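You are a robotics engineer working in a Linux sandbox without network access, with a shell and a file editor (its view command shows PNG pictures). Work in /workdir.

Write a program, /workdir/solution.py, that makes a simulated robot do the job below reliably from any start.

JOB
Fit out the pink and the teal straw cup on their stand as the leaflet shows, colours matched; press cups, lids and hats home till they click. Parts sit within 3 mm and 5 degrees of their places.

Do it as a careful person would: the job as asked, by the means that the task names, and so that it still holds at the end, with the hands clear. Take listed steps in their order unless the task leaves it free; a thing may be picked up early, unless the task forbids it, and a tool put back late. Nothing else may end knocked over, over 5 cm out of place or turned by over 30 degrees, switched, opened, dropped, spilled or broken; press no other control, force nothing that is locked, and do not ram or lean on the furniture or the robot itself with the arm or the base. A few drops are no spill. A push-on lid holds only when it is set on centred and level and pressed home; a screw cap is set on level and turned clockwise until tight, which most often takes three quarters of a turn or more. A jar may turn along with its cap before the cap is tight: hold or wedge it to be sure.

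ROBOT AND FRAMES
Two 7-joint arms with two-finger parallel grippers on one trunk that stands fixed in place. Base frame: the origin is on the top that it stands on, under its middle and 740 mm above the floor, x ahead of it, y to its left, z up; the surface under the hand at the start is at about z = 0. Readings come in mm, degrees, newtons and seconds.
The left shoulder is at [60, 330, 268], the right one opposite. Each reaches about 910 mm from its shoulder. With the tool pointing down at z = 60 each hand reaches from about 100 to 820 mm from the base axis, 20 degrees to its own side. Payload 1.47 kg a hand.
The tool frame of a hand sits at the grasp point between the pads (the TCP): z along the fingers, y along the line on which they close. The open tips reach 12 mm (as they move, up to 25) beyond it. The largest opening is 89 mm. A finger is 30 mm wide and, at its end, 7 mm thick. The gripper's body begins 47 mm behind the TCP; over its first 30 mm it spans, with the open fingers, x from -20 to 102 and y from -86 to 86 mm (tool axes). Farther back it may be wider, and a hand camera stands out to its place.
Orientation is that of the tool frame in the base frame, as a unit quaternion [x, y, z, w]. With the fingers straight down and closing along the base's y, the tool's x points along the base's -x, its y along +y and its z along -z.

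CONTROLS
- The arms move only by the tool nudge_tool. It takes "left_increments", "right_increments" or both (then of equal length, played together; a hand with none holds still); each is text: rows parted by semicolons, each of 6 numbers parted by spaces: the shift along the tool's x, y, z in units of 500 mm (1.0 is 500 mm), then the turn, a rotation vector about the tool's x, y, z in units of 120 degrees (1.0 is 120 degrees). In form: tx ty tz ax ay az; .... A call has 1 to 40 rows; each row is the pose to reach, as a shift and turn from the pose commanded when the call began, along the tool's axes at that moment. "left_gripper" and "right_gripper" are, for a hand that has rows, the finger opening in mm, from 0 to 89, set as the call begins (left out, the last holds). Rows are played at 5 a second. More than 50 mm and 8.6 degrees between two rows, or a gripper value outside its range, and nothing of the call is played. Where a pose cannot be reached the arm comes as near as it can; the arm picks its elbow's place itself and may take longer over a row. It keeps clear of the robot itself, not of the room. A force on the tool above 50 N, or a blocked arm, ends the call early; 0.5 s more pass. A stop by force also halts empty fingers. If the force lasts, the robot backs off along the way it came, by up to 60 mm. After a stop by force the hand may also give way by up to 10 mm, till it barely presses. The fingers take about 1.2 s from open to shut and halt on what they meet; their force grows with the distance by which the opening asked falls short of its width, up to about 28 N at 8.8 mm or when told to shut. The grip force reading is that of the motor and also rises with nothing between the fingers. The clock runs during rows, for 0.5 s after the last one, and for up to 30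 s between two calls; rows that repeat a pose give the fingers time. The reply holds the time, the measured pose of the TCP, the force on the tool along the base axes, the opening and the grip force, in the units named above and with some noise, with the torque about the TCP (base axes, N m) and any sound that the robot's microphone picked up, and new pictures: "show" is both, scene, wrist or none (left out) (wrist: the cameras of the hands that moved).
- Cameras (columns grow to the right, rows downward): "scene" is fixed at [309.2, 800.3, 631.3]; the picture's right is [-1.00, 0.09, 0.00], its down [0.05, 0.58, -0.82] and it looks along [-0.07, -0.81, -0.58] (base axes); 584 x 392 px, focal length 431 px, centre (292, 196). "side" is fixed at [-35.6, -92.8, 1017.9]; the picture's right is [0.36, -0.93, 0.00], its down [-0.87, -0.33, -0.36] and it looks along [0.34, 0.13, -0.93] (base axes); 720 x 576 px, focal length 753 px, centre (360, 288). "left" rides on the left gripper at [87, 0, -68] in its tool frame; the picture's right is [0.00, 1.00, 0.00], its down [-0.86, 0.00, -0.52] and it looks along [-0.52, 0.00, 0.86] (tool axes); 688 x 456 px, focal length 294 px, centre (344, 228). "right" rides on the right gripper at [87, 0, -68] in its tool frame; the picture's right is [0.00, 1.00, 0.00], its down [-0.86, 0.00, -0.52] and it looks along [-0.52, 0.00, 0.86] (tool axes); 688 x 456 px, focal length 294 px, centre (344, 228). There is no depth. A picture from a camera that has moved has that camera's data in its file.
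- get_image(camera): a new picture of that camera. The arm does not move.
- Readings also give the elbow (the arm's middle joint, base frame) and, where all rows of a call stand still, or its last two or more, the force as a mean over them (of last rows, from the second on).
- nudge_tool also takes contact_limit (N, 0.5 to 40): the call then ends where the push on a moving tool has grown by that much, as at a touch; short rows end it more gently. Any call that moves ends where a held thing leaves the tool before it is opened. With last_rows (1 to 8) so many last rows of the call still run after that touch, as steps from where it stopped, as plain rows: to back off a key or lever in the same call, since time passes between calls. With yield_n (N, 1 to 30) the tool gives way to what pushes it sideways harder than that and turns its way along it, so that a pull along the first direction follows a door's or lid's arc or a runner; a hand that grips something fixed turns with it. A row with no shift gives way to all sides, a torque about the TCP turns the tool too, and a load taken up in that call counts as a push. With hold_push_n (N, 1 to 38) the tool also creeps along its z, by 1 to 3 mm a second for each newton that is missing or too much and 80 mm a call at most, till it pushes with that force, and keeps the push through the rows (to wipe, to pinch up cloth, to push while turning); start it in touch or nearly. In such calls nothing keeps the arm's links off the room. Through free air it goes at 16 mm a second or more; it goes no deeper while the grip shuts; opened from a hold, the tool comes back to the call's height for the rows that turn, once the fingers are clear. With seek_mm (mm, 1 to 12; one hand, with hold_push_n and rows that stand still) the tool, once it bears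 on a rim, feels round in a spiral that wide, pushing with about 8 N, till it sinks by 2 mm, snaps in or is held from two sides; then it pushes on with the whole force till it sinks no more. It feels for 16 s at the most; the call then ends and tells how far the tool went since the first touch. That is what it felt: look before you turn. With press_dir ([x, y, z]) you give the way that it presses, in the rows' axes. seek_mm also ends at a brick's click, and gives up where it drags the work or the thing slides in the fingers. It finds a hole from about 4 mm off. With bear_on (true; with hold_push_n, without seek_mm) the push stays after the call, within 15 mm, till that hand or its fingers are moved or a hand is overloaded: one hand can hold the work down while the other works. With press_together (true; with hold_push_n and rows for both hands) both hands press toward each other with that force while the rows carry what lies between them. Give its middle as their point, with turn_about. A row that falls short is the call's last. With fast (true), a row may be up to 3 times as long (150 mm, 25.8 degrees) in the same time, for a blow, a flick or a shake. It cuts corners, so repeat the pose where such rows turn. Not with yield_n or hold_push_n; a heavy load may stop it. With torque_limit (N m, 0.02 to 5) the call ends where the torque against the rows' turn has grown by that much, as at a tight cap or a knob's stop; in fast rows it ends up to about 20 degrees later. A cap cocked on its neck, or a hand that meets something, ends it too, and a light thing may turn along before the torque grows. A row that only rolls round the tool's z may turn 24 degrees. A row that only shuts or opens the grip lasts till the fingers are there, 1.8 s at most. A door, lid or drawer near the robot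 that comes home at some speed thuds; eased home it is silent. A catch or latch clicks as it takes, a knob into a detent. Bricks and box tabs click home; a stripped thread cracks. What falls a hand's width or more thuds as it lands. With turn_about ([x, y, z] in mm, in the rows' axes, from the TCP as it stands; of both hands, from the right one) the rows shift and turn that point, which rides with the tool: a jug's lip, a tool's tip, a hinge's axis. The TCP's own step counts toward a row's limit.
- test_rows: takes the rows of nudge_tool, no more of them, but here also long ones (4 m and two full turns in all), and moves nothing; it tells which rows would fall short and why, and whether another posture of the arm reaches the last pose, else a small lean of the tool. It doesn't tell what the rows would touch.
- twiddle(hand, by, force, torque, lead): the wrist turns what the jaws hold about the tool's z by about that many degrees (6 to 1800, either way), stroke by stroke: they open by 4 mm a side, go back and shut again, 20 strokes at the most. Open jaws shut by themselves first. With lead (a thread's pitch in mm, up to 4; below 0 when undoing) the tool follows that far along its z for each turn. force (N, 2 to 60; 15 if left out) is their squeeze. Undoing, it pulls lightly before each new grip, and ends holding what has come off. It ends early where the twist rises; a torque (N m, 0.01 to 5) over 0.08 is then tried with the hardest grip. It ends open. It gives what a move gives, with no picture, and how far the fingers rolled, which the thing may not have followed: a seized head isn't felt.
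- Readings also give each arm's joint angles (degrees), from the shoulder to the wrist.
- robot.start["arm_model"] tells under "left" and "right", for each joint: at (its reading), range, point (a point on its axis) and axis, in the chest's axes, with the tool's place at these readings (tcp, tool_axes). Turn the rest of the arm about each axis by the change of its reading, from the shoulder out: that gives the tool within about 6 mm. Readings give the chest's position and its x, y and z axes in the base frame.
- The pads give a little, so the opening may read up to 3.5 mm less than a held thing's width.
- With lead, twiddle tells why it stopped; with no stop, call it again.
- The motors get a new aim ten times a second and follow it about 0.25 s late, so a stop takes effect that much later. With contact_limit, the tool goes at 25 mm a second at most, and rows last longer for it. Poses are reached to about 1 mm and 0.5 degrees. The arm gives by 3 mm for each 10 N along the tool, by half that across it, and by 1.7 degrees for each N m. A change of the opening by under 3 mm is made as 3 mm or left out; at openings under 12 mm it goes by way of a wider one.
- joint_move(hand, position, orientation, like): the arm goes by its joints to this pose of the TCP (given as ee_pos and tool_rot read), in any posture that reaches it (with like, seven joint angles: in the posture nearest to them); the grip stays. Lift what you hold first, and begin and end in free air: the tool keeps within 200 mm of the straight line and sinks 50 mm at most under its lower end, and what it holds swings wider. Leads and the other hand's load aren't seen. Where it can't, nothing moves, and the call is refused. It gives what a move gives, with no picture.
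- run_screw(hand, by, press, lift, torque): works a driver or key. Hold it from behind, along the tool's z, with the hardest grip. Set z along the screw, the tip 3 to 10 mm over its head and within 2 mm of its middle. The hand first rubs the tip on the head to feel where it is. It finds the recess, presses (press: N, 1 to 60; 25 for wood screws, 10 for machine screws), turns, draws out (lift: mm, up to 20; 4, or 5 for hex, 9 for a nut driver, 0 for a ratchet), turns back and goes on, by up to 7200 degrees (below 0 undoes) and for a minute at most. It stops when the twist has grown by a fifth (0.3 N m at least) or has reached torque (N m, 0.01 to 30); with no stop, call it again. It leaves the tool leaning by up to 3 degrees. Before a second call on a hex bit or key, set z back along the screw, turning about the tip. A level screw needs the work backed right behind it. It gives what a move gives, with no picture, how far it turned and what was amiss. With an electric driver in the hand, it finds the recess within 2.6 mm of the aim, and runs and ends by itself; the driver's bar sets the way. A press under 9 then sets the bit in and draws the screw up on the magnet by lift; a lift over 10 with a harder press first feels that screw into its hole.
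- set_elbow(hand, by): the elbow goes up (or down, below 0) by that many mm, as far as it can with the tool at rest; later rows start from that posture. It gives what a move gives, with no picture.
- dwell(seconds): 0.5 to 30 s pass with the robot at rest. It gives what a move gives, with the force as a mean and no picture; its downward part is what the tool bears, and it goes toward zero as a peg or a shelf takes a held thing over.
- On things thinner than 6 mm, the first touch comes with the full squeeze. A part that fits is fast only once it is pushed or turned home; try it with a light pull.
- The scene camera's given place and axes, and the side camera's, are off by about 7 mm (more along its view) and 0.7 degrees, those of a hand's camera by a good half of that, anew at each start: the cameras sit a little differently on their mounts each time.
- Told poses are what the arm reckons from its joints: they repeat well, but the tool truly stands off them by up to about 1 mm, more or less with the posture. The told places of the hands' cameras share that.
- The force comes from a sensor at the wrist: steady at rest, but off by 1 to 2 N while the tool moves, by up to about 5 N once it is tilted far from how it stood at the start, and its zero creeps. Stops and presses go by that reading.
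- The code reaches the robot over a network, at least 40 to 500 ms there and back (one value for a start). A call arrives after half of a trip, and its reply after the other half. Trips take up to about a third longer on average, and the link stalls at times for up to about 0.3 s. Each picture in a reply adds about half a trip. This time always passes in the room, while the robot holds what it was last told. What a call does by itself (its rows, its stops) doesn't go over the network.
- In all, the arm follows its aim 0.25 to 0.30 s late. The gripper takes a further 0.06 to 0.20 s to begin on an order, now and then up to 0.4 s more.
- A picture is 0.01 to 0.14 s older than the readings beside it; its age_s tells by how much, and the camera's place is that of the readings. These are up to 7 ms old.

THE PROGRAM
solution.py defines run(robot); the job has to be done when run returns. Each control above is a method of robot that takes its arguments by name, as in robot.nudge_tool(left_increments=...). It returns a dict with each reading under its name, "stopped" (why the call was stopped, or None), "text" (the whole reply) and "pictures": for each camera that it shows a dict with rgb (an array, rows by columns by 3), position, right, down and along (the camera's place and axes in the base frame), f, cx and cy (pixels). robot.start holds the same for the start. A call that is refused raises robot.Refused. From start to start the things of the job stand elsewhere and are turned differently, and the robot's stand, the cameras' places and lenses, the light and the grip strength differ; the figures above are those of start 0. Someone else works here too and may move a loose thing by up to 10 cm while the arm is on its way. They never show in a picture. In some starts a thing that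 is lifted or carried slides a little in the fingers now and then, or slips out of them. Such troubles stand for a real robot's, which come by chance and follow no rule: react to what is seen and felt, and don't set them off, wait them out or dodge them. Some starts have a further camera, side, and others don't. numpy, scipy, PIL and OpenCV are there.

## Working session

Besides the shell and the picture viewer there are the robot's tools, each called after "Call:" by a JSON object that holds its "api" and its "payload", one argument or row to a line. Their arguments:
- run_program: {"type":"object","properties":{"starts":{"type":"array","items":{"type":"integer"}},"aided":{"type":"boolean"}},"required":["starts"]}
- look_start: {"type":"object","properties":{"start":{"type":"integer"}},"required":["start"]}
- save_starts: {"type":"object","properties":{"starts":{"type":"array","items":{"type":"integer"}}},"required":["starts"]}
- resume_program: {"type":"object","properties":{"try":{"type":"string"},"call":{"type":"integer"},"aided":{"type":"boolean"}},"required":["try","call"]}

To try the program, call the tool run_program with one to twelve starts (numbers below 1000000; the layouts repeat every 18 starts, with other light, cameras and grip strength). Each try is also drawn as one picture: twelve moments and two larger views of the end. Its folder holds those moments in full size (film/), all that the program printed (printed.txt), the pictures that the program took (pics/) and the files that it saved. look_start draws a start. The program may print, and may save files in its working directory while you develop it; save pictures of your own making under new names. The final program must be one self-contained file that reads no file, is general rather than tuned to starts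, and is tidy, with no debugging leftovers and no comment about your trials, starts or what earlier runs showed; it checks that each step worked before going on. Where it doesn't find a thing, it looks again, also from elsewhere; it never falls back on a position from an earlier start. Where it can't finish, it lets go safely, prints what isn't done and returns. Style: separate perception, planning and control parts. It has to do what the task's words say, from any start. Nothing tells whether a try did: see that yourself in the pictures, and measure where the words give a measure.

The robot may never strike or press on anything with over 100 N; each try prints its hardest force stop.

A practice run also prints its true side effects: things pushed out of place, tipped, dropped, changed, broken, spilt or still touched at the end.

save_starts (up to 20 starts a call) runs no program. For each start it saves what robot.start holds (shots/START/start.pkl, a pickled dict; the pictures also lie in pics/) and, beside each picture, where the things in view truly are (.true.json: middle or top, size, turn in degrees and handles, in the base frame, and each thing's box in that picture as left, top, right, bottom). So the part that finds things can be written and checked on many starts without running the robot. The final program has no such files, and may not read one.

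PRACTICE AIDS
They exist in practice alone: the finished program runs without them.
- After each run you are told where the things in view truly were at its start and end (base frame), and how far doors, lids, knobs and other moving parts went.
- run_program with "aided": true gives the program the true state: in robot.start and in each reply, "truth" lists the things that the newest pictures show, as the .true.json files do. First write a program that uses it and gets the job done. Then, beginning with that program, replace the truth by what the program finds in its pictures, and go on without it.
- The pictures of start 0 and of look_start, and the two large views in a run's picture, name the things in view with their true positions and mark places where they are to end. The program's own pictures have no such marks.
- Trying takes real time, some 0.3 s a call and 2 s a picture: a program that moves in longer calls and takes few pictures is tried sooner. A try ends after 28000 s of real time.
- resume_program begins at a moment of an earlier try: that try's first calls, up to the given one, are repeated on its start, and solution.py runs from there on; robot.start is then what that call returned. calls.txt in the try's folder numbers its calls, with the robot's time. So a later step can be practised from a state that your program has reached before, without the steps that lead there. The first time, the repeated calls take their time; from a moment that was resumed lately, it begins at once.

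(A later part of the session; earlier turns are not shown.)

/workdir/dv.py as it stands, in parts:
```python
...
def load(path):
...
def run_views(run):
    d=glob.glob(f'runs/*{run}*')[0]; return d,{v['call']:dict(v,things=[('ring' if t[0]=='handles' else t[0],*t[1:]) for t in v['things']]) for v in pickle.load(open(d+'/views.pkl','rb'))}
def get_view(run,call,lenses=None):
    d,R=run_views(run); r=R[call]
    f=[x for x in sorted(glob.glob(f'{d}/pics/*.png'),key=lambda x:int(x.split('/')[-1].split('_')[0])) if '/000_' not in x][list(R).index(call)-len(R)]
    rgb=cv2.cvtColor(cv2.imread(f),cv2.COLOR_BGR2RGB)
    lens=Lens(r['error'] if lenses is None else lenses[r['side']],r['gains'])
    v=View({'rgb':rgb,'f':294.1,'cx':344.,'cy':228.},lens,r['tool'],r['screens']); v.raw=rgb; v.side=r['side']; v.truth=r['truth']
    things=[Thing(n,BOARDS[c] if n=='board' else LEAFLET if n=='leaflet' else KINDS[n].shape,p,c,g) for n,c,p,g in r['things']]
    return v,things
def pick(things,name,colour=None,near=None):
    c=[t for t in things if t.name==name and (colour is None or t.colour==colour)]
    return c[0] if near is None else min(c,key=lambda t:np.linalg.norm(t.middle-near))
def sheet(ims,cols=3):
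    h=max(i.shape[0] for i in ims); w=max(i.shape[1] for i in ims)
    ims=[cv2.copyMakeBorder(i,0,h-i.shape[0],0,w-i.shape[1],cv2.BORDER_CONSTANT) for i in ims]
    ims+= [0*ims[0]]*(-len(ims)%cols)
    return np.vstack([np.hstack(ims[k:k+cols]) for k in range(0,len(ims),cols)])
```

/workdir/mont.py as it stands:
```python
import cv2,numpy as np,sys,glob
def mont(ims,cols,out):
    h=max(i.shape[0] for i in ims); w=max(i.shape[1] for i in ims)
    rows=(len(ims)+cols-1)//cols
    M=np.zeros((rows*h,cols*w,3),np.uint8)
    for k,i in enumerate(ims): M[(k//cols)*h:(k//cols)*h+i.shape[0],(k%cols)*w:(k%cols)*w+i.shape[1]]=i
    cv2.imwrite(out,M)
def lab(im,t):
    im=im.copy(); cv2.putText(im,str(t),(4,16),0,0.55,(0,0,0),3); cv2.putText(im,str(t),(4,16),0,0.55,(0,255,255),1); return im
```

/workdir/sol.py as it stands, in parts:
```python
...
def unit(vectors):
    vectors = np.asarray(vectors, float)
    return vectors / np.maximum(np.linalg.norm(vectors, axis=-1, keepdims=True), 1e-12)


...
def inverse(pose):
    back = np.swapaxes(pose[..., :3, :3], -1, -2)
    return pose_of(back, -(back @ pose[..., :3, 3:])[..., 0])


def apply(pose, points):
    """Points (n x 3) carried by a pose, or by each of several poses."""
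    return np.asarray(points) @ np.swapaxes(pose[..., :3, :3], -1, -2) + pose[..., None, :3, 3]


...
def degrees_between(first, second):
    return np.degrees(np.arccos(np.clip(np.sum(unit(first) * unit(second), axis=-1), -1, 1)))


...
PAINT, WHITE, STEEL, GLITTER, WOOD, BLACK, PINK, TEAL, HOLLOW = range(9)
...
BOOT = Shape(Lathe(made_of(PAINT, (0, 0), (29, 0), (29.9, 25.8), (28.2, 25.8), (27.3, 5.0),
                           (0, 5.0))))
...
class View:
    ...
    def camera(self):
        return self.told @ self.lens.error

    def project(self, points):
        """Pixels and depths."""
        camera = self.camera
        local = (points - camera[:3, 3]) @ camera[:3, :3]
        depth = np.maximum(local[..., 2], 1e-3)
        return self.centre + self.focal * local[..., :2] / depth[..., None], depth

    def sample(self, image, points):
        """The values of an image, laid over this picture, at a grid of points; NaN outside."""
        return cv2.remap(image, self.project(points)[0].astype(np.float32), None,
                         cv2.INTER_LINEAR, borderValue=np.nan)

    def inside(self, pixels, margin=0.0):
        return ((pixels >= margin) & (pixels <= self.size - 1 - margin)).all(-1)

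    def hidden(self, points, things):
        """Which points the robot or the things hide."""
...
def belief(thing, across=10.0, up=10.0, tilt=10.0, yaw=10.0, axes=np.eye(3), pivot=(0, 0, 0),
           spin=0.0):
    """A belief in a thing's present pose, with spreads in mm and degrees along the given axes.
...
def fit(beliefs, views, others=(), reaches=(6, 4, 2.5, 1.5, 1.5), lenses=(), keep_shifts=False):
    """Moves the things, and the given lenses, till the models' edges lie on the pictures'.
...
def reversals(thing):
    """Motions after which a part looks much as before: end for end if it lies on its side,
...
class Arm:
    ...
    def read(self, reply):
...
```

```bash
cd /workdir && grep -E 'TROUBLE|GRASP|search|strays|still <bootp|in place' runs/033_start361/dev.txt | cut -c1-150 | head -70
```

```text
#24 search 16 16
#24 search []
#25 === GRASP <bootp [243.1, -144.9, 21.1] t0.0 h-0>  cost 3.8 w59.6 open78 lean 22/22 grip [16.8, 0.0, 33.2] cpu 72
#29 still <bootp [243.1, -144.9, 21.1] t0.0 h-0> <bootp [243.6, -144.3, 21.3] t0.1 h0> [0.81/253]
#33 still <bootp [243.6, -144.3, 21.3] t0.0 h0> <bootp [243.1, -144.7, 21.4] t0.0 h-0> [0.69/271]
#33 still <bootp [243.1, -144.7, 21.4] t0.0 h-0> <bootp [243.3, -144.4, 21.5] t0.1 h0> [0.75/524]
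#50 TROUBLE Mishap('the boot is held askew')
#54 TROUBLE NoWay('the right arm finds no clear route')
#64 === GRASP <bootp [340.0, -425.0, 29.8] t90.0 h180>  cost 11.7 w59.6 open78 lean 15/75 grip [-29.6, -0.0, 19.2] cpu 95
#70 still <bootp [340.0, -425.0, 29.8] t90.0 h180> <bootp [340.5, -422.6, 29.8] t88.8 h18> [0.76/117]
#74 still <bootp [340.5, -422.6, 29.8] t90.0 h91> <bootp [340.7, -422.5, 29.8] t88.7 h2> [0.78/144]
#74 still <bootp [340.7, -422.5, 29.8] t90.0 h91> <bootp [340.7, -422.5, 29.7] t88.7 h-7> [0.76/259]
#74 TROUBLE Mishap('the boot has moved')
#74 === GRASP <bootp [340.7, -422.5, 29.8] t90.0 h1>  cost 8.2 w59.6 open78 lean 47/45 grip [-19.8, 0.0, 32.7] cpu 113
#78 still <bootp [340.7, -422.5, 29.8] t90.0 h1> <bootp [337.9, -422.4, 27.6] t91.9 h1> [0.75/132]
#82 still <bootp [337.9, -422.4, 29.8] t90.0 h-87> <bootp [339.6, -423.1, 29.9] t87.3 h-163> [0.74/96]
#82 still <bootp [339.6, -423.1, 29.9] t90.0 h-85> <bootp [338.9, -422.7, 28.8] t91.3 h-13> [0.75/228]
#82 TROUBLE Mishap('the boot has moved')
#82 === GRASP <bootp [338.9, -422.7, 29.8] t90.0 h3>  cost 12.0 w59.6 open78 lean 15/75 grip [-29.6, -0.0, 19.2] cpu 131
#86 still <bootp [338.9, -422.7, 29.8] t90.0 h3> <bootp [340.0, -422.5, 30.0] t88.7 h10> [0.74/123]
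#90 still <bootp [340.0, -422.5, 30.0] t90.0 h90> <bootp [340.6, -422.4, 29.9] t88.2 h16> [0.77/143]
#90 still <bootp [340.6, -422.4, 29.9] t90.0 h91> <bootp [340.4, -422.4, 29.8] t88.4 h24> [0.75/261]
#90 TROUBLE Mishap('the boot has moved')
#90 === GRASP <bootp [340.4, -422.4, 29.8] t90.0 h0>  cost 8.3 w59.6 open78 lean 47/45 grip [-19.8, 0.0, 32.7] cpu 149
#94 still <bootp [340.4, -422.4, 29.8] t90.0 h0> <bootp [338.0, -422.3, 27.3] t92.1 h1> [0.76/134]
#98 still <bootp [338.0, -422.3, 27.3] t90.0 h-87> <bootp [339.7, -423.5, 28.9] t88.3 h-165> [0.76/95]
#98 still <bootp [339.7, -423.5, 29.8] t90.0 h-81> <bootp [339.2, -422.7, 28.8] t91.3 h2> [0.76/232]
#98 TROUBLE Mishap('the boot has moved')
#98 === GRASP <bootp [339.2, -422.7, 29.8] t90.0 h3>  cost 11.9 w59.6 open78 lean 33/60 grip [-24.4, -0.0, 26.6] cpu 167
#105 still <bootp [339.2, -422.7, 29.8] t90.0 h3> <bootp [339.9, -422.2, 30.0] t88.3 h-12> [0.84/127]
#109 still <bootp [339.9, -422.2, 30.0] t90.0 h-90> <bootp [341.2, -422.1, 29.9] t87.6 h-7> [0.82/135]
#109 still <bootp [341.2, -422.1, 29.9] t90.0 h-89> <bootp [340.8, -422.1, 29.8] t88.0 h-10> [0.82/262]
#109 TROUBLE Mishap('the boot has moved')
#109 === GRASP <bootp [340.8, -422.1, 29.8] t90.0 h-180>  cost 8.4 w59.6 open78 lean 47/45 grip [-19.8, 0.0, 32.7] cpu 186
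#114 still <bootp [340.8, -422.1, 29.8] t90.0 h-180> <bootp [339.6, -422.2, 28.4] t90.7 h34> [0.76/136]
#118 still <bootp [339.6, -422.2, 29.8] t90.0 h90> <bootp [341.3, -421.6, 29.8] t86.1 h173> [0.68/96]
#118 still <bootp [341.3, -421.6, 29.8] t86.1 h173> <bootp [342.2, -421.8, 30.0] t90.3 h68> [0.75/238]
#118 TROUBLE Mishap('the boot has moved')
#118 === GRASP <bootp [342.2, -421.8, 30.0] t90.0 h-0>  cost 11.5 w59.6 open78 lean 33/60 grip [-24.4, -0.0, 26.6] cpu 204
#124 still <bootp [342.2, -421.8, 30.0] t90.0 h-0> <bootp [340.2, -422.5, 30.0] t88.5 h12> [0.80/131]
#128 still <bootp [340.2, -422.5, 30.0] t90.0 h90> <bootp [340.3, -421.8, 30.6] t92.6 h170> [0.90/131]
#128 still <bootp [340.3, -421.8, 30.6] t90.0 h89> <bootp [340.7, -422.0, 30.2] t92.3 h164> [0.76/252]
#128 TROUBLE Mishap('the boot has moved')
#128 === GRASP <bootp [340.7, -422.0, 30.2] t90.0 h179>  cost 8.2 w59.6 open78 lean 47/45 grip [-21.9, -0.0, 30.8] cpu 221
#134 still <bootp [340.7, -422.0, 30.2] t90.0 h179> <bootp [340.7, -421.8, 29.9] t89.7 h-38> [0.63/228]
#138 still <bootp [340.7, -421.8, 29.9] t90.0 h-90> <bootp [337.7, -421.8, 29.2] t91.7 h178> [0.57/161]
#138 still <bootp [337.7, -421.8, 29.8] t90.0 h88> <bootp [338.5, -421.7, 28.7] t90.5 h30> [0.77/233]
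#138 TROUBLE Mishap('the boot has moved')
#138 === GRASP <bootp [338.5, -421.7, 29.8] t90.0 h-0>  cost 11.9 w59.6 open78 lean 33/60 grip [-24.4, -0.0, 26.6] cpu 239
#144 still <bootp [338.5, -421.7, 29.8] t90.0 h-0> <bootp [339.6, -421.9, 30.0] t88.7 h-13> [0.81/125]
#148 still <bootp [339.6, -421.9, 30.0] t90.0 h-89> <bootp [341.1, -422.1, 29.7] t87.8 h-6> [0.82/135]
#148 still <bootp [341.1, -422.1, 29.8] t90.0 h-90> <bootp [340.6, -422.0, 29.7] t88.2 h-3> [0.80/262]
#148 TROUBLE Mishap('the boot has moved')
```

```bash
cd /workdir && for s in 367 373 362 360 365 366 368 371; do echo == $s; grep -E 'TROUBLE|lean |result <hat|END|REGRASP' runs/033_start$s/dev.txt | grep -v "=== GRASP.*lean.*grip" | cut -c1-170; done
```

```text
== 367
#186 TROUBLE Mishap('the cup is not seen where it was')
#577 result <hatp [298.1, 61.6, 199.3] t2.6 h154> true [298.0, 62.0, 199.0] t3 y-47.0 off [0.27, 0.1, 0.46, -0.71, 0.53, 0.0] [0.66/152]
#577 lean 2.8 2.0 true [298.0, 62.0, 199.0] t3 y-47.0 true [295.0, 60.0, 136.0] t0 y-85.0
#595 lean -1.0 1.3 true [295.0, 60.0, 199.0] t1 y-51.0 true [295.0, 60.0, 136.0] t0 y-85.0
#609 lean -2.3 -0.5 true [294.0, 60.0, 199.0] t0 y-51.0 true [295.0, 60.0, 136.0] t0 y-85.0
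#624 lean -0.1 -0.9 true [295.0, 60.0, 199.0] t1 y-51.0 true [295.0, 60.0, 136.0] t0 y-85.0
#669 result <hatt [167.0, 10.1, 199.6] t2.3 h169> true [167.0, 10.0, 199.0] t3 y-37.0 off [0.2, -0.67, 0.59, 0.99, 0.1, -0.0] [0.61/189]
#669 lean 0.1 -3.6 true [167.0, 10.0, 199.0] t3 y-37.0 true [167.0, 14.0, 136.0] t0 y-144.0
#686 lean -2.1 0.5 true [167.0, 14.0, 199.0] t0 y-37.0 true [167.0, 14.0, 136.0] t0 y-144.0
#700 lean -1.3 -1.1 true [167.0, 14.0, 199.0] t0 y-37.0 true [167.0, 14.0, 136.0] t0 y-144.0
#714 lean -1.5 2.0 true [167.0, 14.0, 199.0] t0 y-38.0 true [167.0, 14.0, 136.0] t0 y-144.0
#716 END cpu 417
== 373
#123 TROUBLE Mishap('the cup is not where it was')
#536 TROUBLE NoWay('the left arm finds no clear route')
#578 result <hatp [369.7, -9.7, 198.3] t0.5 h25> true [371.0, -8.0, 199.0] t3 y-73.0 off [0.47, 0.25, -0.82, -0.14, 0.06, -0.0] [0.56/179]
#578 lean 1.4 0.4 true [371.0, -8.0, 199.0] t3 y-73.0 true [368.0, -10.0, 136.0] t0 y-41.0
#596 TROUBLE Mishap('the left arm was stopped: stopped (left hand): the held thing left the tool; the commanded pose is now the measured one')
#670 result <hatt [233.4, 1.2, 199.5] t0.5 h-125> true [233.0, 1.0, 199.0] t0 y-140.0 off [-0.11, 0.22, 0.34, 0.08, -0.06, -0.0] [0.68/225]
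#670 lean -0.5 0.2 true [233.0, 1.0, 199.0] t0 y-140.0 true [233.0, 1.0, 136.0] t0 y-137.0
#675 END cpu 319
== 362
#123 TROUBLE Mishap('the cup is not where it was')
#591 result <hatp [348.8, 27.4, 199.3] t0.2 h118> true [348.0, 28.0, 199.0] t0 y106.0 off [-0.07, -0.22, 0.14, -0.01, -0.16, -0.0] [0.71/145]
#591 lean 0.1 0.6 true [348.0, 28.0, 199.0] t0 y106.0 true [348.0, 28.0, 136.0] t0 y-62.0
#638 result <hatt [342.0, -110.7, 199.1] t0.8 h-48> true [342.0, -111.0, 199.0] t2 y110.0 off [-0.43, -0.6, -0.05, 0.97, -0.23, -0.0] [0.65/195]
#638 lean -0.1 -2.3 true [342.0, -111.0, 199.0] t2 y110.0 true [342.0, -109.0, 136.0] t0 y-53.0
#656 lean -2.0 -0.0 true [342.0, -109.0, 199.0] t1 y111.0 true [342.0, -109.0, 136.0] t0 y-53.0
#670 lean 0.2 0.5 true [342.0, -108.0, 199.0] t0 y110.0 true [342.0, -109.0, 136.0] t0 y-53.0
#672 END cpu 316
== 360
#569 result <hatp [164.1, 56.7, 199.1] t1.7 h159> true [164.0, 57.0, 199.0] t3 y1.0 off [-0.6, 1.69, 0.16, -1.02, 0.11, -0.0] [0.46/180]
#569 lean -1.5 4.0 true [164.0, 57.0, 199.0] t3 y1.0 true [164.0, 53.0, 136.0] t0 y43.0
#586 lean 0.4 -0.8 true [166.0, 54.0, 199.0] t2 y2.0 true [164.0, 53.0, 136.0] t0 y43.0
#625 result <hatt [300.0, 72.2, 199.1] t2.0 h-142> true [300.0, 72.0, 199.0] t3 y18.0 off [-0.36, -0.57, 0.2, 0.15, 0.15, -0.0] [0.47/190]
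#625 lean 1.9 -2.4 true [300.0, 72.0, 199.0] t3 y18.0 true [298.0, 75.0, 136.0] t0 y-171.0
#641 lean -0.5 -1.9 true [300.0, 74.0, 199.0] t2 y19.0 true [298.0, 75.0, 136.0] t0 y-171.0
#655 lean -0.5 -1.3 true [300.0, 73.0, 199.0] t2 y19.0 true [298.0, 75.0, 136.0] t0 y-171.0
#657 END cpu 358
== 365
#111 TROUBLE Mishap('the cup has moved')
#389 TROUBLE Mishap('the straw has moved')
#573 result <hatp [380.8, 170.0, 199.8] t0.5 h118> true [381.0, 170.0, 199.0] t1 y-41.0 off [-0.1, 0.9, 0.66, -0.27, 0.48, 0.0] [0.51/176]
#573 lean -0.5 1.5 true [381.0, 170.0, 199.0] t1 y-41.0 true [381.0, 170.0, 136.0] t0 y-141.0
#618 result <hatt [377.9, 37.5, 199.4] t2.3 h-122> true [378.0, 37.0, 199.0] t2 y79.0 off [0.25, -0.22, 0.33, -1.2, 0.48, 0.0] [0.44/174]
#618 lean 1.7 2.7 true [378.0, 37.0, 199.0] t2 y79.0 true [376.0, 35.0, 136.0] t0 y-54.0
#635 lean -1.0 1.4 true [376.0, 35.0, 199.0] t1 y78.0 true [376.0, 35.0, 136.0] t0 y-54.0
#649 lean -1.3 -0.4 true [376.0, 35.0, 199.0] t1 y78.0 true [376.0, 35.0, 136.0] t0 y-54.0
#651 END cpu 342
== 366
#90 TROUBLE Mishap('the boot is not seen where it was')
#579 result <hatp [393.9, -59.8, 199.7] t0.3 h115> true [394.0, -59.0, 199.0] t0 y-44.0 off [-0.16, 0.08, 0.58, 0.16, -0.09, -0.0] [0.78/200]
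#579 lean -0.5 0.7 true [394.0, -59.0, 199.0] t0 y-44.0 true [394.0, -60.0, 136.0] t0 y160.0
#619 result <hatt [260.0, -50.2, 199.0] t0.3 h-154> true [260.0, -50.0, 199.0] t0 y47.0 off [-0.44, 0.69, -0.1, -0.16, 0.04, 0.0] [0.56/156]
#619 lean -0.2 0.6 true [260.0, -50.0, 199.0] t0 y47.0 true [259.0, -51.0, 136.0] t0 y-106.0
#621 END cpu 277
== 368
#161 TROUBLE Mishap('the cup is not where it was')
#642 result <hatp [354.8, -18.4, 199.8] t1.3 h101> true [355.0, -19.0, 199.0] t2 y-103.0 off [-0.26, 0.77, 0.67, -0.62, -0.61, 0.0] [0.50/210]
#642 lean -0.1 2.7 true [355.0, -19.0, 199.0] t2 y-103.0 true [355.0, -21.0, 136.0] t0 y13.0
#659 lean -0.7 0.0 true [355.0, -21.0, 199.0] t0 y-102.0 true [355.0, -21.0, 136.0] t0 y13.0
#701 result <hatt [219.9, -11.8, 199.1] t0.8 h-153> true [219.0, -12.0, 199.0] t0 y4.0 off [0.65, -0.67, -0.04, 0.27, -0.17, -0.0] [0.44/165]
#701 lean 0.3 0.7 true [219.0, -12.0, 199.0] t0 y4.0 true [219.0, -12.0, 136.0] t0 y-139.0
#704 END cpu 355
== 371
#173 TROUBLE Mishap('the cup slipped out of the fingers')
#625 result <hatp [209.7, -1.8, 199.7] t0.3 h153> true [210.0, -2.0, 199.0] t0 y-5.0 off [-0.36, 0.17, 0.59, -0.04, 0.23, -0.0] [0.68/197]
#625 lean -0.5 0.9 true [210.0, -2.0, 199.0] t0 y-5.0 true [210.0, -3.0, 136.0] t0 y58.0
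#654 TROUBLE Mishap('the hat and its place are not as expected')
#666 TROUBLE Mishap('the hat and its place are not as expected')
#715 result <hatt [338.5, 41.6, 199.8] t1.1 h-87> true [339.0, 41.0, 199.0] t1 y115.0 off [-0.18, 0.8, 0.66, 0.31, 0.33, -0.0] [0.57/202]
#715 lean -0.3 -0.5 true [339.0, 41.0, 199.0] t1 y115.0 true [338.0, 41.0, 136.0] t0 y-119.0
#719 END cpu 364
```

```bash
cd /workdir && sed -n '/^#3[3-9] /p;/^#4[0-9] /p;/^#5[0-4] /p' runs/033_start361/dev.txt | cut -c1-220; grep -E '^#(3[4-9]|4[0-9]|5[0-9]|6[0-4]) ' runs/033_start361/replies.txt | cut -c1-200; python3 - <<'EOF'
from dv import *
d,R=run_views('033_start361')
for c in [k for k in R if 40<=k<=110]:
    t=[t for t in R[c]['things'] if t[0]=='boot' and t[1]==PINK][0]
    tr=[x for x in R[c]['truth'] or [] if 'pink cup boot' in x['name']]
    print(c,R[c]['side'],t[2][:3,3].round(1),t[2][:3,2].round(2),t[2][:3,0].round(2),[(x['centre'],x['tilt'],x['yaw']) for x in tr])
EOF
```

```text
#33 still <bootp [243.6, -144.3, 21.3] t0.0 h0> <bootp [243.1, -144.7, 21.4] t0.0 h-0> [0.69/271]
#33 still <bootp [243.1, -144.7, 21.4] t0.0 h-0> <bootp [243.3, -144.4, 21.5] t0.1 h0> [0.75/524]
#43 held [-0.58, -0.07, 0.14, -0.08, -0.82, 0.05] [0.49/243] true [260.0, 21.0, 162.0] t0 y-116.0
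#50 held [-1.08, -0.36, 25.81, -179.94, -0.01, 1.27] [0.63/205] true [260.0, 21.0, 55.0] t0 y-116.0
#50 lineup <bootp [258.8, 21.3, 55.8] t179.3 h26> true [260.0, 21.0, 55.0] t0 y-116.0 [0.60/201] [0.58/688] <stand [328.4, 27.1, 12.5] t0.0 h4> true [328.0, 26.0, 13.0] t0 y5.0
#50 TROUBLE Mishap('the boot is held askew')
#54 TROUBLE NoWay('the right arm finds no clear route')
#34 nudge_tool {'right_increments': '1 rows to [0.3, -0.2, 4.5, -0.0, 0.0, -0.0]'} 94.8 [251.4, -135.9, 82.9] [-0.2, 0.1, 0.3] [0.0, -0.04, 0.02] 78.1 0.2  ["right joints allow a turn about the tool's
#35 nudge_tool {'right_increments': '9 rows to [0.0, -0.0, 40.0, 0.0, -0.0, 0.0]', 'contact_limit': 5.0} 97.3 [241.1, -146.6, 45.7] [0.1, 0.1, 0.2] [0.02, 0.0, -0.01] 78.1 0.0  ["right joints allow a 
#36 dwell {'seconds': 0.5} 98.5 [241.1, -146.6, 45.6] [0.3, 0.0, 0.1] [0.02, 0.03, -0.03] 78.1 0.2  []
#37 nudge_tool {'right_increments': '2 rows to [0.0, 0.0, 0.0, 0.0, 0.0, 0.0]', 'right_gripper': 49.6} 100.2 [241.1, -146.6, 45.7] [0.0, 0.1, 0.6] [0.02, -0.02, -0.01] 59.6 24.7  ["right joints allow 
#38 dwell {'seconds': 0.5} 101.4 [241.1, -146.6, 45.7] [0.0, 0.1, 0.6] [0.01, -0.02, -0.01] 59.6 24.5  []
#39 nudge_tool {'right_increments': '12 rows to [-22.5, -0.0, -55.6, 0.0, 0.0, 0.0]', 'contact_limit': 14} 104.6 [240.8, -146.7, 105.7] [-0.2, -0.3, -0.2] [0.06, -0.03, -0.02] 59.6 23.9  ["right joint
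#40 nudge_tool {'right_increments': '3 rows to [-30.5, -0.0, -75.4, 0.0, 0.0, 0.0]'} 105.9 [240.5, -146.9, 187.5] [0.0, 0.0, -0.1] [0.01, -0.01, -0.01] 59.6 24.1  ["right joints allow a turn about the
#41 joint_move {'hand': 'right'} 108.0 [257.3, 20.5, 187.4] [0.0, -0.1, -0.2] [0.03, -0.01, -0.02] 59.6 23.9 [20.2, 4.3, 34.2, 118.6, 10.6, 75.9, 31.1]  []
#42 dwell {'seconds': 0.5} 109.2 [257.4, 20.2, 187.2] [-0.1, -0.2, -0.3] [0.04, -0.01, -0.02] 59.6 23.6  []
#43 get_image {'camera': 'right'}  
#44 nudge_tool {'right_increments': '4 rows to [40.0, 0.2, 99.3, -0.0, -0.0, -0.0]'} 114.5 [257.5, 20.3, 79.2] [-0.2, -0.2, -0.3] [0.05, -0.01, -0.02] 59.6 24.0  ["right joints allow a turn about the 
#45 joint_move {'hand': 'left'} 120.9 [331.4, 180.2, 196.3] [0.5, -0.4, -0.3] [-0.03, 0.1, -0.11] 88.8 0.0 [5.3, -4.8, -2.7, 134.4, 34.2, 87.8, 95.9]  []
#46 nudge_tool {'left_increments': '3 rows to [24.6, 44.0, 44.2, 0.0, 0.0, 0.0]'} 122.3 [331.3, 180.9, 128.8] [0.0, 0.1, -0.2] [-0.08, 0.03, -0.01] 88.8 0.0  ["left joints allow a turn about the tool'
#47 dwell {'seconds': 0.5} 123.5 [331.4, 181.2, 129.1] [0.1, 0.0, -0.5] [-0.09, 0.07, -0.04] 88.8 0.1  []
#48 get_image {'camera': 'right'}  
#49 dwell {'seconds': 0.5} 125.0 [331.4, 181.2, 129.1] [0.1, 0.1, -0.5] [-0.09, 0.06, -0.04] 88.8 0.1  []
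#50 get_image {'camera': 'left'}  
#51 dwell {'seconds': 0.5} 127.5 [331.3, 181.2, 129.1] [0.1, 0.0, -0.5] [-0.09, 0.07, -0.05] 88.8 0.1  []
#52 nudge_tool {'left_increments': '3 rows to [-24.6, -44.0, -44.2, 0.0, 0.0, 0.0]'} 128.9 [332.0, 181.5, 196.7] [0.0, -0.2, -0.3] [-0.05, 0.04, -0.06] 88.8 0.1  ["left joints allow a turn about the t
#53 joint_move {'hand': 'left'} 131.1 [363.8, 430.6, 296.7] [-0.1, -0.4, -0.6] [0.05, 0.01, -0.02] 88.8 0.1 [-3.4, -10.9, -1.1, 117.7, -17.4, 99.1, 147.0]  []
#54 nudge_tool {'right_increments': '4 rows to [-40.0, -0.2, -99.5, 0.0, 0.0, 0.0]'} 132.7 [257.3, 19.8, 187.4] [-0.1, -0.1, 0.0] [0.01, -0.02, -0.01] 59.6 23.5  ["right joints allow a turn about the 
#55 dwell {'seconds': 0.5} 133.9 [257.6, 19.9, 187.3] [-0.4, 0.1, -0.1] [0.01, -0.05, 0.0] 59.6 23.8  []
#56 dwell {'seconds': 0.5} 135.2 [257.7, 19.9, 187.3] [-0.4, 0.1, -0.1] [0.01, -0.06, 0.0] 59.6 23.6  []
#57 get_image {'camera': 'right'}  
#58 joint_move {'hand': 'right'} 138.4 [380.3, -198.7, 257.9] [-0.5, 0.2, -0.1] [0.03, -0.03, 0.03] 59.6 24.1 [17.2, 13.9, 2.2, 97.9, 3.9, 113.6, 95.8]  []
#59 joint_move {'hand': 'right'} 140.5 [364.6, -425.4, 235.6] [-0.7, 0.5, -0.5] [0.01, 0.08, 0.06] 59.6 24.7 [20.8, 32.2, -37.1, 94.3, -4.4, 125.1, 155.8]  []
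#60 joint_move {'hand': 'right'} 141.6 [364.4, -425.5, 185.3] [-0.9, 0.5, -0.4] [0.01, 0.03, 0.06] 59.6 23.8 [20.1, 36.3, -36.1, 97.1, -1.8, 118.8, 156.5]  []
#61 nudge_tool {'right_increments': '5 rows to [-129.0, -0.0, 49.9, 0.0, -0.0, 0.0]'} 143.3 [363.8, -425.1, 46.7] [-0.7, 0.4, -0.3] [0.02, 0.05, 0.04] 59.6 24.1  ["right joints allow a turn about the 
#62 nudge_tool {'right_increments': '9 rows to [-22.4, 0.0, 8.7, 0.0, 0.0, -0.0]', 'contact_limit': 4.0} 146.0 [364.6, -425.5, 26.7] [-0.5, 0.6, 1.0] [0.02, 0.07, 0.06] 59.6 24.1 STOP stopped in row 9
#63 nudge_tool {'right_increments': '2 rows to [0.0, 0.0, 0.0, 0.0, 0.0, 0.0]', 'right_gripper': 68.6} 147.7 [364.6, -425.5, 26.7] [-0.5, 0.7, 0.1] [0.01, 0.04, 0.08] 68.5 0.0  ["right joints allow a 
#64 nudge_tool {'right_increments': '5 rows to [46.6, 0.0, -18.0, 0.0, 0.0, 0.0]'} 149.4 [364.1, -424.7, 77.5] [-0.5, 0.7, -0.2] [0.01, 0.09, 0.07] 68.8 0.0  ["right joints allow a turn about the tool
43 right [260.3  21.3 150.2] [ 0. -0.  1.] [ 0.9  -0.43 -0.  ] [([260.0, 21.0, 162.0], 0, -116.0)]
48 right [260.3  21.4  42.9] [ 0. -0.  1.] [ 0.9  -0.43 -0.  ] [([260.0, 21.0, 55.0], 0, -116.0)]
50 left [260.3  21.4  42.9] [ 0. -0.  1.] [ 0.9  -0.43 -0.  ] [([260.0, 21.0, 55.0], 0, -116.0)]
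57 right [259.2  20.8 176.1] [-0.01  0.   -1.  ] [ 0.9   0.43 -0.01] [([260.0, 21.0, 163.0], 0, -116.0)]
70 right [ 352.9 -425.    29.8] [-1.  0.  0.] [-0.  0. -1.] [([340.0, -422.0, 30.0], 90, 90.0)]
74 right [ 327.6 -422.7   29.8] [ 1.    0.01 -0.  ] [-0.    0.01 -1.  ] [([340.0, -422.0, 30.0], 90, 90.0)]
78 right [ 327.8 -422.7   29.8] [1.   0.02 0.  ] [ 0.  0. -1.] [([340.0, -422.0, 30.0], 90, 90.0)]
82 right [ 350.8 -421.8   29.8] [-1.   -0.05 -0.  ] [ 0. -0. -1.] [([340.0, -422.0, 30.0], 90, 90.0)]
86 right [ 351.8 -422.    29.8] [-1.   -0.05 -0.  ] [ 0.  0. -1.] [([340.0, -422.0, 30.0], 90, 90.0)]
90 right [ 327.1 -422.6   30. ] [1. 0. 0.] [-0.  0. -1.] [([340.0, -422.0, 30.0], 90, 90.0)]
94 right [ 327.5 -422.5   29.8] [1. 0. 0.] [ 0.  0. -1.] [([340.0, -422.0, 30.0], 90, 90.0)]
98 right [ 350.9 -421.7   27.3] [-1.   -0.04  0.  ] [ 0. -0. -1.] [([340.0, -422.0, 30.0], 90, 90.0)]
105 right [ 352.1 -422.    29.8] [-1.   -0.05 -0.  ] [ 0.  0. -1.] [([340.0, -422.0, 30.0], 90, 90.0)]
109 right [ 327.  -422.2   30. ] [1. 0. 0.] [ 0.   -0.01 -1.  ] [([340.0, -422.0, 30.0], 90, 90.0)]
```

```bash
cd /workdir && sed -n '/def crop/,$p' dv.py | head -50; cat tflip3.py | head -40
```

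```text
def crop(view,t,scene,size=340,pad=1.15,**k):
    px=view.project(apply(t.pose,t.shape.edges.point))[0]; c=(px.min(0)+px.max(0))/2; r=max(int(np.ptp(px,axis=0).max()/2*pad),12)
    c=np.round(c); return overlay(view,[t],scene,(c[0]-r,c[1]-r,c[0]+r,c[1]+r),size/(2*r),**k)
def tw(a,b): return (twist_between(a,b)*[1,1,1,57.3,57.3,57.3]).round(2)
np.set_printoptions(suppress=True,linewidth=160)

def start_views(st,L):
    T={h:pose_of(Rotation.from_quat(st[h+"_tool_rot"]).as_matrix(),st[h+"_ee_pos"]) for h in L}
    return [View(st["pictures"][h],L[h],T[h],carried(T[h],finger_spheres(88.8))) for h in ("left","right")]
    return [View(st['pictures'][h],L[h],pose_of(Rotation.from_quat(st[h+'_tool_rot']).as_matrix(),st[h+'_ee_pos']),88.8) for h in ('left','right')]

import glob
def run_views(run):
    d=glob.glob(f'runs/*{run}*')[0]; return d,{v['call']:dict(v,things=[('ring' if t[0]=='handles' else t[0],*t[1:]) for t in v['things']]) for v in pickle.load(open(d+'/views.pkl','rb'))}
def get_view(run,call,lenses=None):
    d,R=run_views(run); r=R[call]
    f=[x for x in sorted(glob.glob(f'{d}/pics/*.png'),key=lambda x:int(x.split('/')[-1].split('_')[0])) if '/000_' not in x][list(R).index(call)-len(R)]
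    rgb=cv2.cvtColor(cv2.imread(f),cv2.COLOR_BGR2RGB)
    lens=Lens(r['error'] if lenses is None else lenses[r['side']],r['gains'])
    v=View({'rgb':rgb,'f':294.1,'cx':344.,'cy':228.},lens,r['tool'],r['screens']); v.raw=rgb; v.side=r['side']; v.truth=r['truth']
    things=[Thing(n,BOARDS[c] if n=='board' else LEAFLET if n=='leaflet' else KINDS[n].shape,p,c,g) for n,c,p,g in r['things']]
    return v,things
def pick(things,name,colour=None,near=None):
    c=[t for t in things if t.name==name and (colour is None or t.colour==colour)]
    return c[0] if near is None else min(c,key=lambda t:np.linalg.norm(t.middle-near))
def sheet(ims,cols=3):
    h=max(i.shape[0] for i in ims); w=max(i.shape[1] for i in ims)
    ims=[cv2.copyMakeBorder(i,0,h-i.shape[0],0,w-i.shape[1],cv2.BORDER_CONSTANT) for i in ims]
    ims+= [0*ims[0]]*(-len(ims)%cols)
    return np.vstack([np.hstack(ims[k:k+cols]) for k in range(0,len(ims),cols)])
from tline import *
M.note_lineup=lambda *a:0; M.note=lambda *a:0
for d in sorted(glob.glob('runs/02[38]_start*')):
    run=d[5:]; _,R=run_views(run); out=[]
    for m in re.finditer(r'#(\d+) === GRASP <(lid|boot)([pt])',open(d+'/dev.txt').read()):
        cs=[c for c in R if c>int(m[1])][:2]; vs=[get_view(run,c) for c in cs]; things=vs[1][1]; lid=pick(things,m[2],PINK if m[3]=='p' else TEAL)
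        rs=[]
        for views in ([vs[0][0]],[vs[1][0]],[v for v,_ in vs]):
            me=[]
            for mo in [np.eye(4)]+reversals(lid):
                t=replace(lid,pose=mo@lid.pose); me.append(fit([resting_belief(t)],views,[x for x in things if x is not lid],(6,4,2.5,1.5))[0].merit)
            rs.append(max(me[1:])/me[0])
        out.append(f"{m[2]}{degrees_between(lid.pose[:3,2],Z):.0f} "+'/'.join(f'{r:.2f}' for r in rs))
    print(run,*out,sep=' | ',flush=True)
```

```bash
cd /workdir && cat > t361.py <<'EOF'
from dv import *
M.note=lambda *a:0
ims=[]
for c in (48,50,70,74,78,82):
    v,things=get_view('033_start361',c); b=pick(things,'boot',PINK)
    row=[]
    for mo in [np.eye(4)]+reversals(b):
        t=replace(b,pose=mo@b.pose); t.grip=None
        f=fit([belief(t,3,2,2,6,pivot=t.shape.middle)],[v],[x for x in things if x is not b],(6,4,2.5,1.5))[0]
        print(c,t.pose[:3,2].round(2),round(f.support,2),f.count,round(f.merit,2))
    px=v.project(apply(b.pose,b.shape.edges.point))[0]; cc=((px.min(0)+px.max(0))/2).round().astype(int); r=int(np.ptp(px,axis=0).max()*0.65)
    im=cv2.getRectSubPix(v.raw,(2*r,2*r),tuple(map(float,cc))); ims.append(cv2.resize(im,(340,340),interpolation=cv2.INTER_CUBIC))
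cv2.imwrite('v/a.png',cv2.cvtColor(sheet(ims),cv2.COLOR_RGB2BGR))
EOF
python3 t361.py
```

```text
48 [-0.02 -0.01  1.  ] 0.5 245 2.59
48 [-0.01  0.01 -1.  ] 0.66 137 2.87
50 [ 0.01 -0.01  1.  ] 0.57 84 2.15
50 [ 0. -0. -1.] 0.64 60 2.18
70 [-1.   -0.01 -0.04] 0.48 179 2.28
70 [1.   0.01 0.02] 0.76 117 3.17
74 [1.   0.03 0.02] 0.78 144 3.46
74 [-1.  0. -0.] 0.53 232 2.72
78 [ 1.   -0.01 -0.01] 0.62 220 3.1
78 [-1.   -0.05 -0.03] 0.76 132 3.27
82 [-0.99 -0.1   0.05] 0.75 96 2.93
82 [ 1.   -0.04  0.01] 0.55 176 2.58
```

View /workdir/v/a.png

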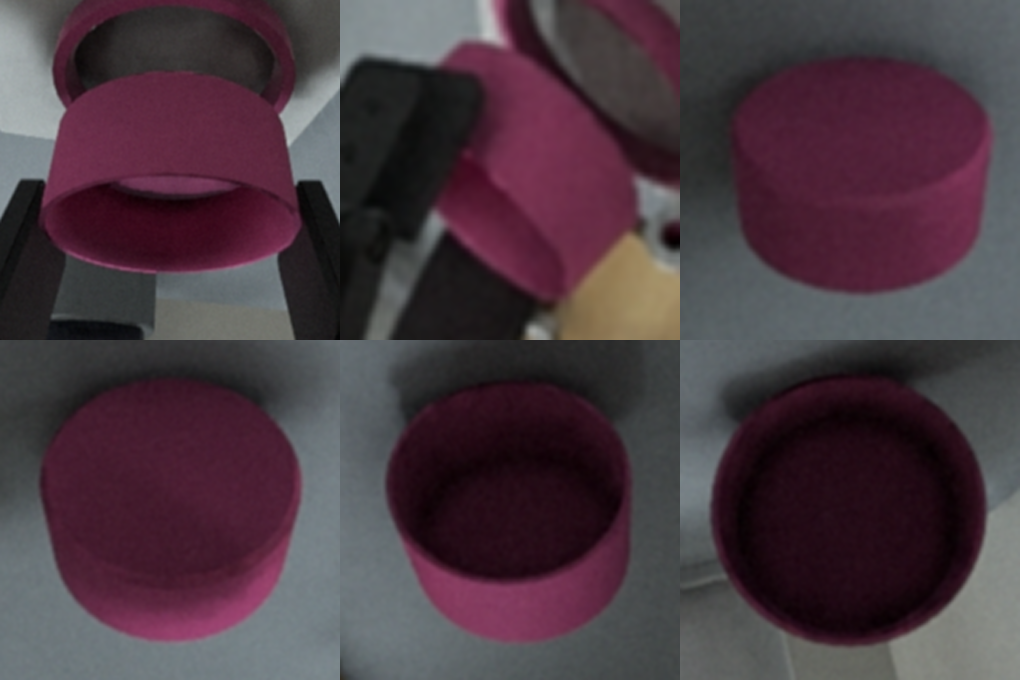

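```bash
cd /workdir && cat > tboot.py <<'EOF'
from dv import *
import sys,re
M.note=lambda *a:0
DISC=np.array([(r*np.cos(a),r*np.sin(a),0) for r in (8,14,19,23,26) for a in np.linspace(0,2*np.pi,int(r*1.5),endpoint=False)])
def measure(b,v,things):
    eye=apply(inverse(b.pose),[v.camera[:3,3]])[0]; h=0 if eye[2]<0 else BOOT.high[2]
    facing=unit(eye-Z*h)[2]; pts=apply(b.pose,DISC+Z*h)
    seen=v.inside(v.project(pts)[0],3)&~v.hidden(pts,[t for t in things if t is not b])
    if seen.mean()<0.6 or abs(facing)<0.2 or 0<eye[2]<h: return None
    l=np.log(v.sample(v.rgb.max(2),pts[seen][None])[0]+10)
    return facing,np.linalg.norm(eye),np.ptp(np.percentile(l,[8,92])),np.exp(np.median(l))-10
if __name__=='__main__':
  out=[]
  for d in sorted(glob.glob('runs/0[23][0-9]_start*'))[int(sys.argv[1])::2]:
    run=d[5:]
    if run[:3] not in ('023','028','030','033'): continue
    try: _,R=run_views(run)
    except Exception: continue
    for c in R:
        if c>330: break
        bs=[t for t in R[c]['things'] if t[0]=='boot']
        if not bs or not R[c]['truth']: continue
        try: v,things=get_view(run,c)
        except Exception: continue
        for b in [t for t in things if t.name=='boot']:
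            if any(t.name=='cup' and np.linalg.norm((t.middle-b.middle)[:2])<20 for t in things): continue
            tr=[x for x in R[c]['truth'] if 'boot' in x['name'] and np.linalg.norm(x['centre']-b.middle)<4]
            if not tr: continue
            m=measure(b,v,things)
            if m: out.append((run,c,b.colour,tr[0]['tilt'],degrees_between(b.pose[:3,2],Z),b.grip is not None,*m))
  pickle.dump(out,open(f'boot{sys.argv[1]}.pkl','wb'))
EOF
(python3 tboot.py 0 & python3 tboot.py 1; wait); python3 - <<'EOF'
import pickle,numpy as np
o=pickle.load(open('boot0.pkl','rb'))+pickle.load(open('boot1.pkl','rb'))
up=[x for x in o if x[3]<25 and x[4]<25]
A=np.array([x[5:] for x in up],float); print(len(o),len(up))
for lo,hi in ((.2,.4),(.4,.6),(.6,.8),(.8,.9),(.9,.96),(.96,1)):
  for dl,dh in ((0,220),(220,900)):
    s=A[(A[:,1]>lo)&(A[:,1]<=hi)&(A[:,2]>dl)&(A[:,2]<=dh)]
    if len(s): print(lo,hi,dl,len(s),np.percentile(s[:,3],[0,2,10,50,90]).round(2))
for x in o:
    if x not in up: print(x[0],x[1],x[2],x[3],round(x[4]),x[5],np.round(x[6:],2))
EOF
```

```text
1108 1070
0.2 0.4 0 74 [0.34 0.4  0.63 0.78 0.9 ]
0.2 0.4 220 243 [0.34 0.36 0.43 0.66 0.87]
0.4 0.6 0 104 [0.54 0.6  0.63 0.82 1.06]
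0.4 0.6 220 62 [0.4  0.42 0.64 0.81 0.99]
0.6 0.8 0 74 [0.42 0.45 0.64 0.92 1.11]
0.6 0.8 220 177 [0.22 0.39 0.59 0.76 1.03]
0.8 0.9 0 37 [0.69 0.71 0.73 0.92 1.18]
0.8 0.9 220 134 [0.29 0.35 0.47 0.7  0.93]
0.9 0.96 0 21 [0.53 0.53 0.56 0.62 0.92]
0.9 0.96 220 68 [0.27 0.28 0.36 0.63 0.85]
0.96 1 0 16 [0.46 0.47 0.51 0.61 0.98]
0.96 1 220 60 [0.29 0.33 0.39 0.65 0.78]
028_start184 42 6 29 0 True [  0.66 132.94   1.34 119.34]
028_start184 47 6 29 28 True [  0.21 127.     0.59  51.63]
028_start189 29 7 0 175 False [ -0.77 460.68   0.88  80.3 ]
028_start189 45 7 0 175 False [ -0.84 444.29   0.82  50.  ]
028_start189 48 7 0 175 False [ -0.94 377.62   0.9   69.96]
028_start189 51 7 0 175 False [ -0.97 367.31   0.38  74.38]
028_start189 54 7 0 175 False [ -0.89 381.15   0.85  79.28]
028_start189 98 7 0 175 False [ -0.97 264.53   0.73  50.42]
028_start189 101 7 0 176 False [ -0.91 153.46   0.63  73.41]
028_start189 110 7 0 176 True [ -0.97 121.7    0.98  53.12]
028_start189 129 7 90 88 False [ -0.75 163.6    0.27  77.9 ]
028_start189 134 7 90 90 False [  0.68 235.53   0.65  36.14]
028_start189 137 7 90 90 False [  0.9  187.7    0.62  28.95]
033_start361 57 6 0 179 True [ -0.36 105.29   0.72  64.93]
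033_start361 70 6 90 90 False [  0.55 226.86   0.33  79.5 ]
033_start361 74 6 90 90 False [ -0.78 148.82   0.21  70.06]
033_start361 78 6 90 90 False [  0.72 220.96   0.58  35.34]
033_start361 82 6 90 90 False [ -0.99 150.42   0.6   28.24]
033_start361 86 6 90 90 False [  0.55 226.55   0.23  80.17]
033_start361 90 6 90 90 False [ -0.78 148.89   0.21  60.88]
033_start361 94 6 90 90 False [  0.72 219.81   0.62  34.63]
033_start361 98 6 90 90 False [ -0.98 150.23   0.74  33.92]
033_start361 105 6 90 90 False [  0.63 229.48   0.29  71.38]
033_start361 109 6 90 90 False [ -0.91 148.47   0.46  64.2 ]
033_start361 114 6 90 90 False [  0.72 220.91   0.61  38.76]
033_start361 118 6 90 90 False [ -0.98 148.69   0.85  21.67]
033_start361 124 6 90 90 False [  0.63 229.18   0.25  72.71]
033_start361 128 6 90 90 False [ -0.9  145.48   0.41  60.45]
033_start361 134 6 90 90 False [  0.73 220.79   0.61  33.33]
033_start361 138 6 90 90 False [  0.99 173.08   0.79  21.39]
033_start361 144 6 90 90 False [  0.63 229.32   0.31  68.32]
033_start361 148 6 90 90 False [ -0.91 148.94   0.41  60.7 ]
030_start210 160 7 36 103 False [  0.59 209.24   0.69 124.52]
030_start210 171 7 36 103 False [-5.7000e-01  3.6728e+02  2.4000e-01  9.0520e+01]
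030_start210 174 7 36 103 False [ -0.68 393.82   0.89  99.29]
030_start210 182 7 36 103 False [3.0000e-01 4.0099e+02 3.9000e-01 1.3029e+02]
030_start210 187 7 36 113 False [ -0.32 227.7    0.48  77.78]
030_start210 190 7 36 114 False [ -0.27 142.26   0.37  78.83]
```

```bash
cd /workdir && python3 - <<'EOF'
s=open('tboot.py').read()
s=s.replace("for r in (8,14,19,23,26)","for r in (6,12,17,21,24)")
s=s.replace("    return facing,np.linalg.norm(eye),np.ptp(np.percentile(l,[8,92])),np.exp(np.median(l))-10","""    A=np.c_[DISC[seen,:2],np.ones(seen.sum())]; res=l-A@np.linalg.lstsq(A,l,rcond=None)[0]
    return facing,np.linalg.norm(eye),np.ptp(np.percentile(res,[8,92])),np.ptp(np.percentile(l,[8,92])),np.exp(np.median(l))-10""")
open('tboot.py','w').write(s)
EOF
(python3 tboot.py 0 & python3 tboot.py 1; wait); cat > tboot2.py <<'EOF'
import pickle,numpy as np
np.set_printoptions(suppress=True)
o=pickle.load(open('boot0.pkl','rb'))+pickle.load(open('boot1.pkl','rb'))
up=[x for x in o if x[3]<25 and x[4]<25]
A=np.array([x[5:] for x in up],float); print(len(o),len(up))
for lo,hi in ((.2,.4),(.4,.6),(.6,.8),(.8,.9),(.9,.96),(.96,1)):
  for dl,dh in ((0,220),(220,900)):
    s=A[(A[:,1]>lo)&(A[:,1]<=hi)&(A[:,2]>dl)&(A[:,2]<=dh)]
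    if len(s): print(lo,hi,dl,len(s),np.percentile(s[:,3],[0,2,10,50,90]).round(2))
for x in o:
    if x not in up and x[3]>60: print(x[0],x[1],np.round(x[6:],2))
EOF
python3 tboot2.py
```

```text
1113 1075
0.2 0.4 0 74 [0.05 0.11 0.25 0.49 0.6 ]
0.2 0.4 220 245 [0.08 0.1  0.14 0.29 0.52]
0.4 0.6 0 104 [0.3  0.47 0.53 0.74 0.94]
0.4 0.6 220 62 [0.29 0.32 0.39 0.59 0.79]
0.6 0.8 0 75 [0.23 0.33 0.47 0.74 0.91]
0.6 0.8 220 179 [0.19 0.31 0.44 0.6  0.73]
0.8 0.9 0 37 [0.42 0.46 0.52 0.65 0.9 ]
0.8 0.9 220 134 [0.24 0.25 0.32 0.48 0.64]
0.9 0.96 0 21 [0.36 0.37 0.38 0.48 0.58]
0.9 0.96 220 68 [0.13 0.19 0.27 0.45 0.63]
0.96 1 0 16 [0.35 0.36 0.37 0.52 0.7 ]
0.96 1 220 60 [0.24 0.29 0.3  0.46 0.56]
028_start189 129 [ -0.75 163.6    0.11   0.23  78.52]
028_start189 134 [  0.68 235.53   0.56   0.63  35.82]
028_start189 137 [  0.9  187.7    0.57   0.58  27.25]
033_start361 70 [  0.55 226.86   0.08   0.23  79.64]
033_start361 74 [ -0.78 148.82   0.14   0.17  70.69]
033_start361 78 [  0.72 220.96   0.54   0.57  35.54]
033_start361 82 [ -0.99 150.42   0.56   0.6   29.33]
033_start361 86 [  0.55 226.55   0.1    0.21  80.72]
033_start361 90 [ -0.78 148.89   0.15   0.19  60.8 ]
033_start361 94 [  0.72 219.81   0.53   0.56  34.65]
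033_start361 98 [ -0.98 150.23   0.62   0.62  33.37]
033_start361 105 [  0.63 229.48   0.08   0.26  70.97]
033_start361 109 [ -0.91 148.47   0.23   0.43  63.72]
033_start361 114 [  0.72 220.91   0.52   0.59  38.05]
033_start361 118 [ -0.98 148.69   0.66   0.69  20.28]
033_start361 124 [  0.63 229.18   0.06   0.19  72.73]
033_start361 128 [ -0.9  145.48   0.34   0.4   59.68]
033_start361 134 [  0.73 220.79   0.52   0.61  33.24]
033_start361 138 [  0.99 173.08   0.67   0.75  20.75]
033_start361 144 [  0.63 229.32   0.08   0.27  69.53]
033_start361 148 [ -0.91 148.94   0.34   0.38  59.67]
```

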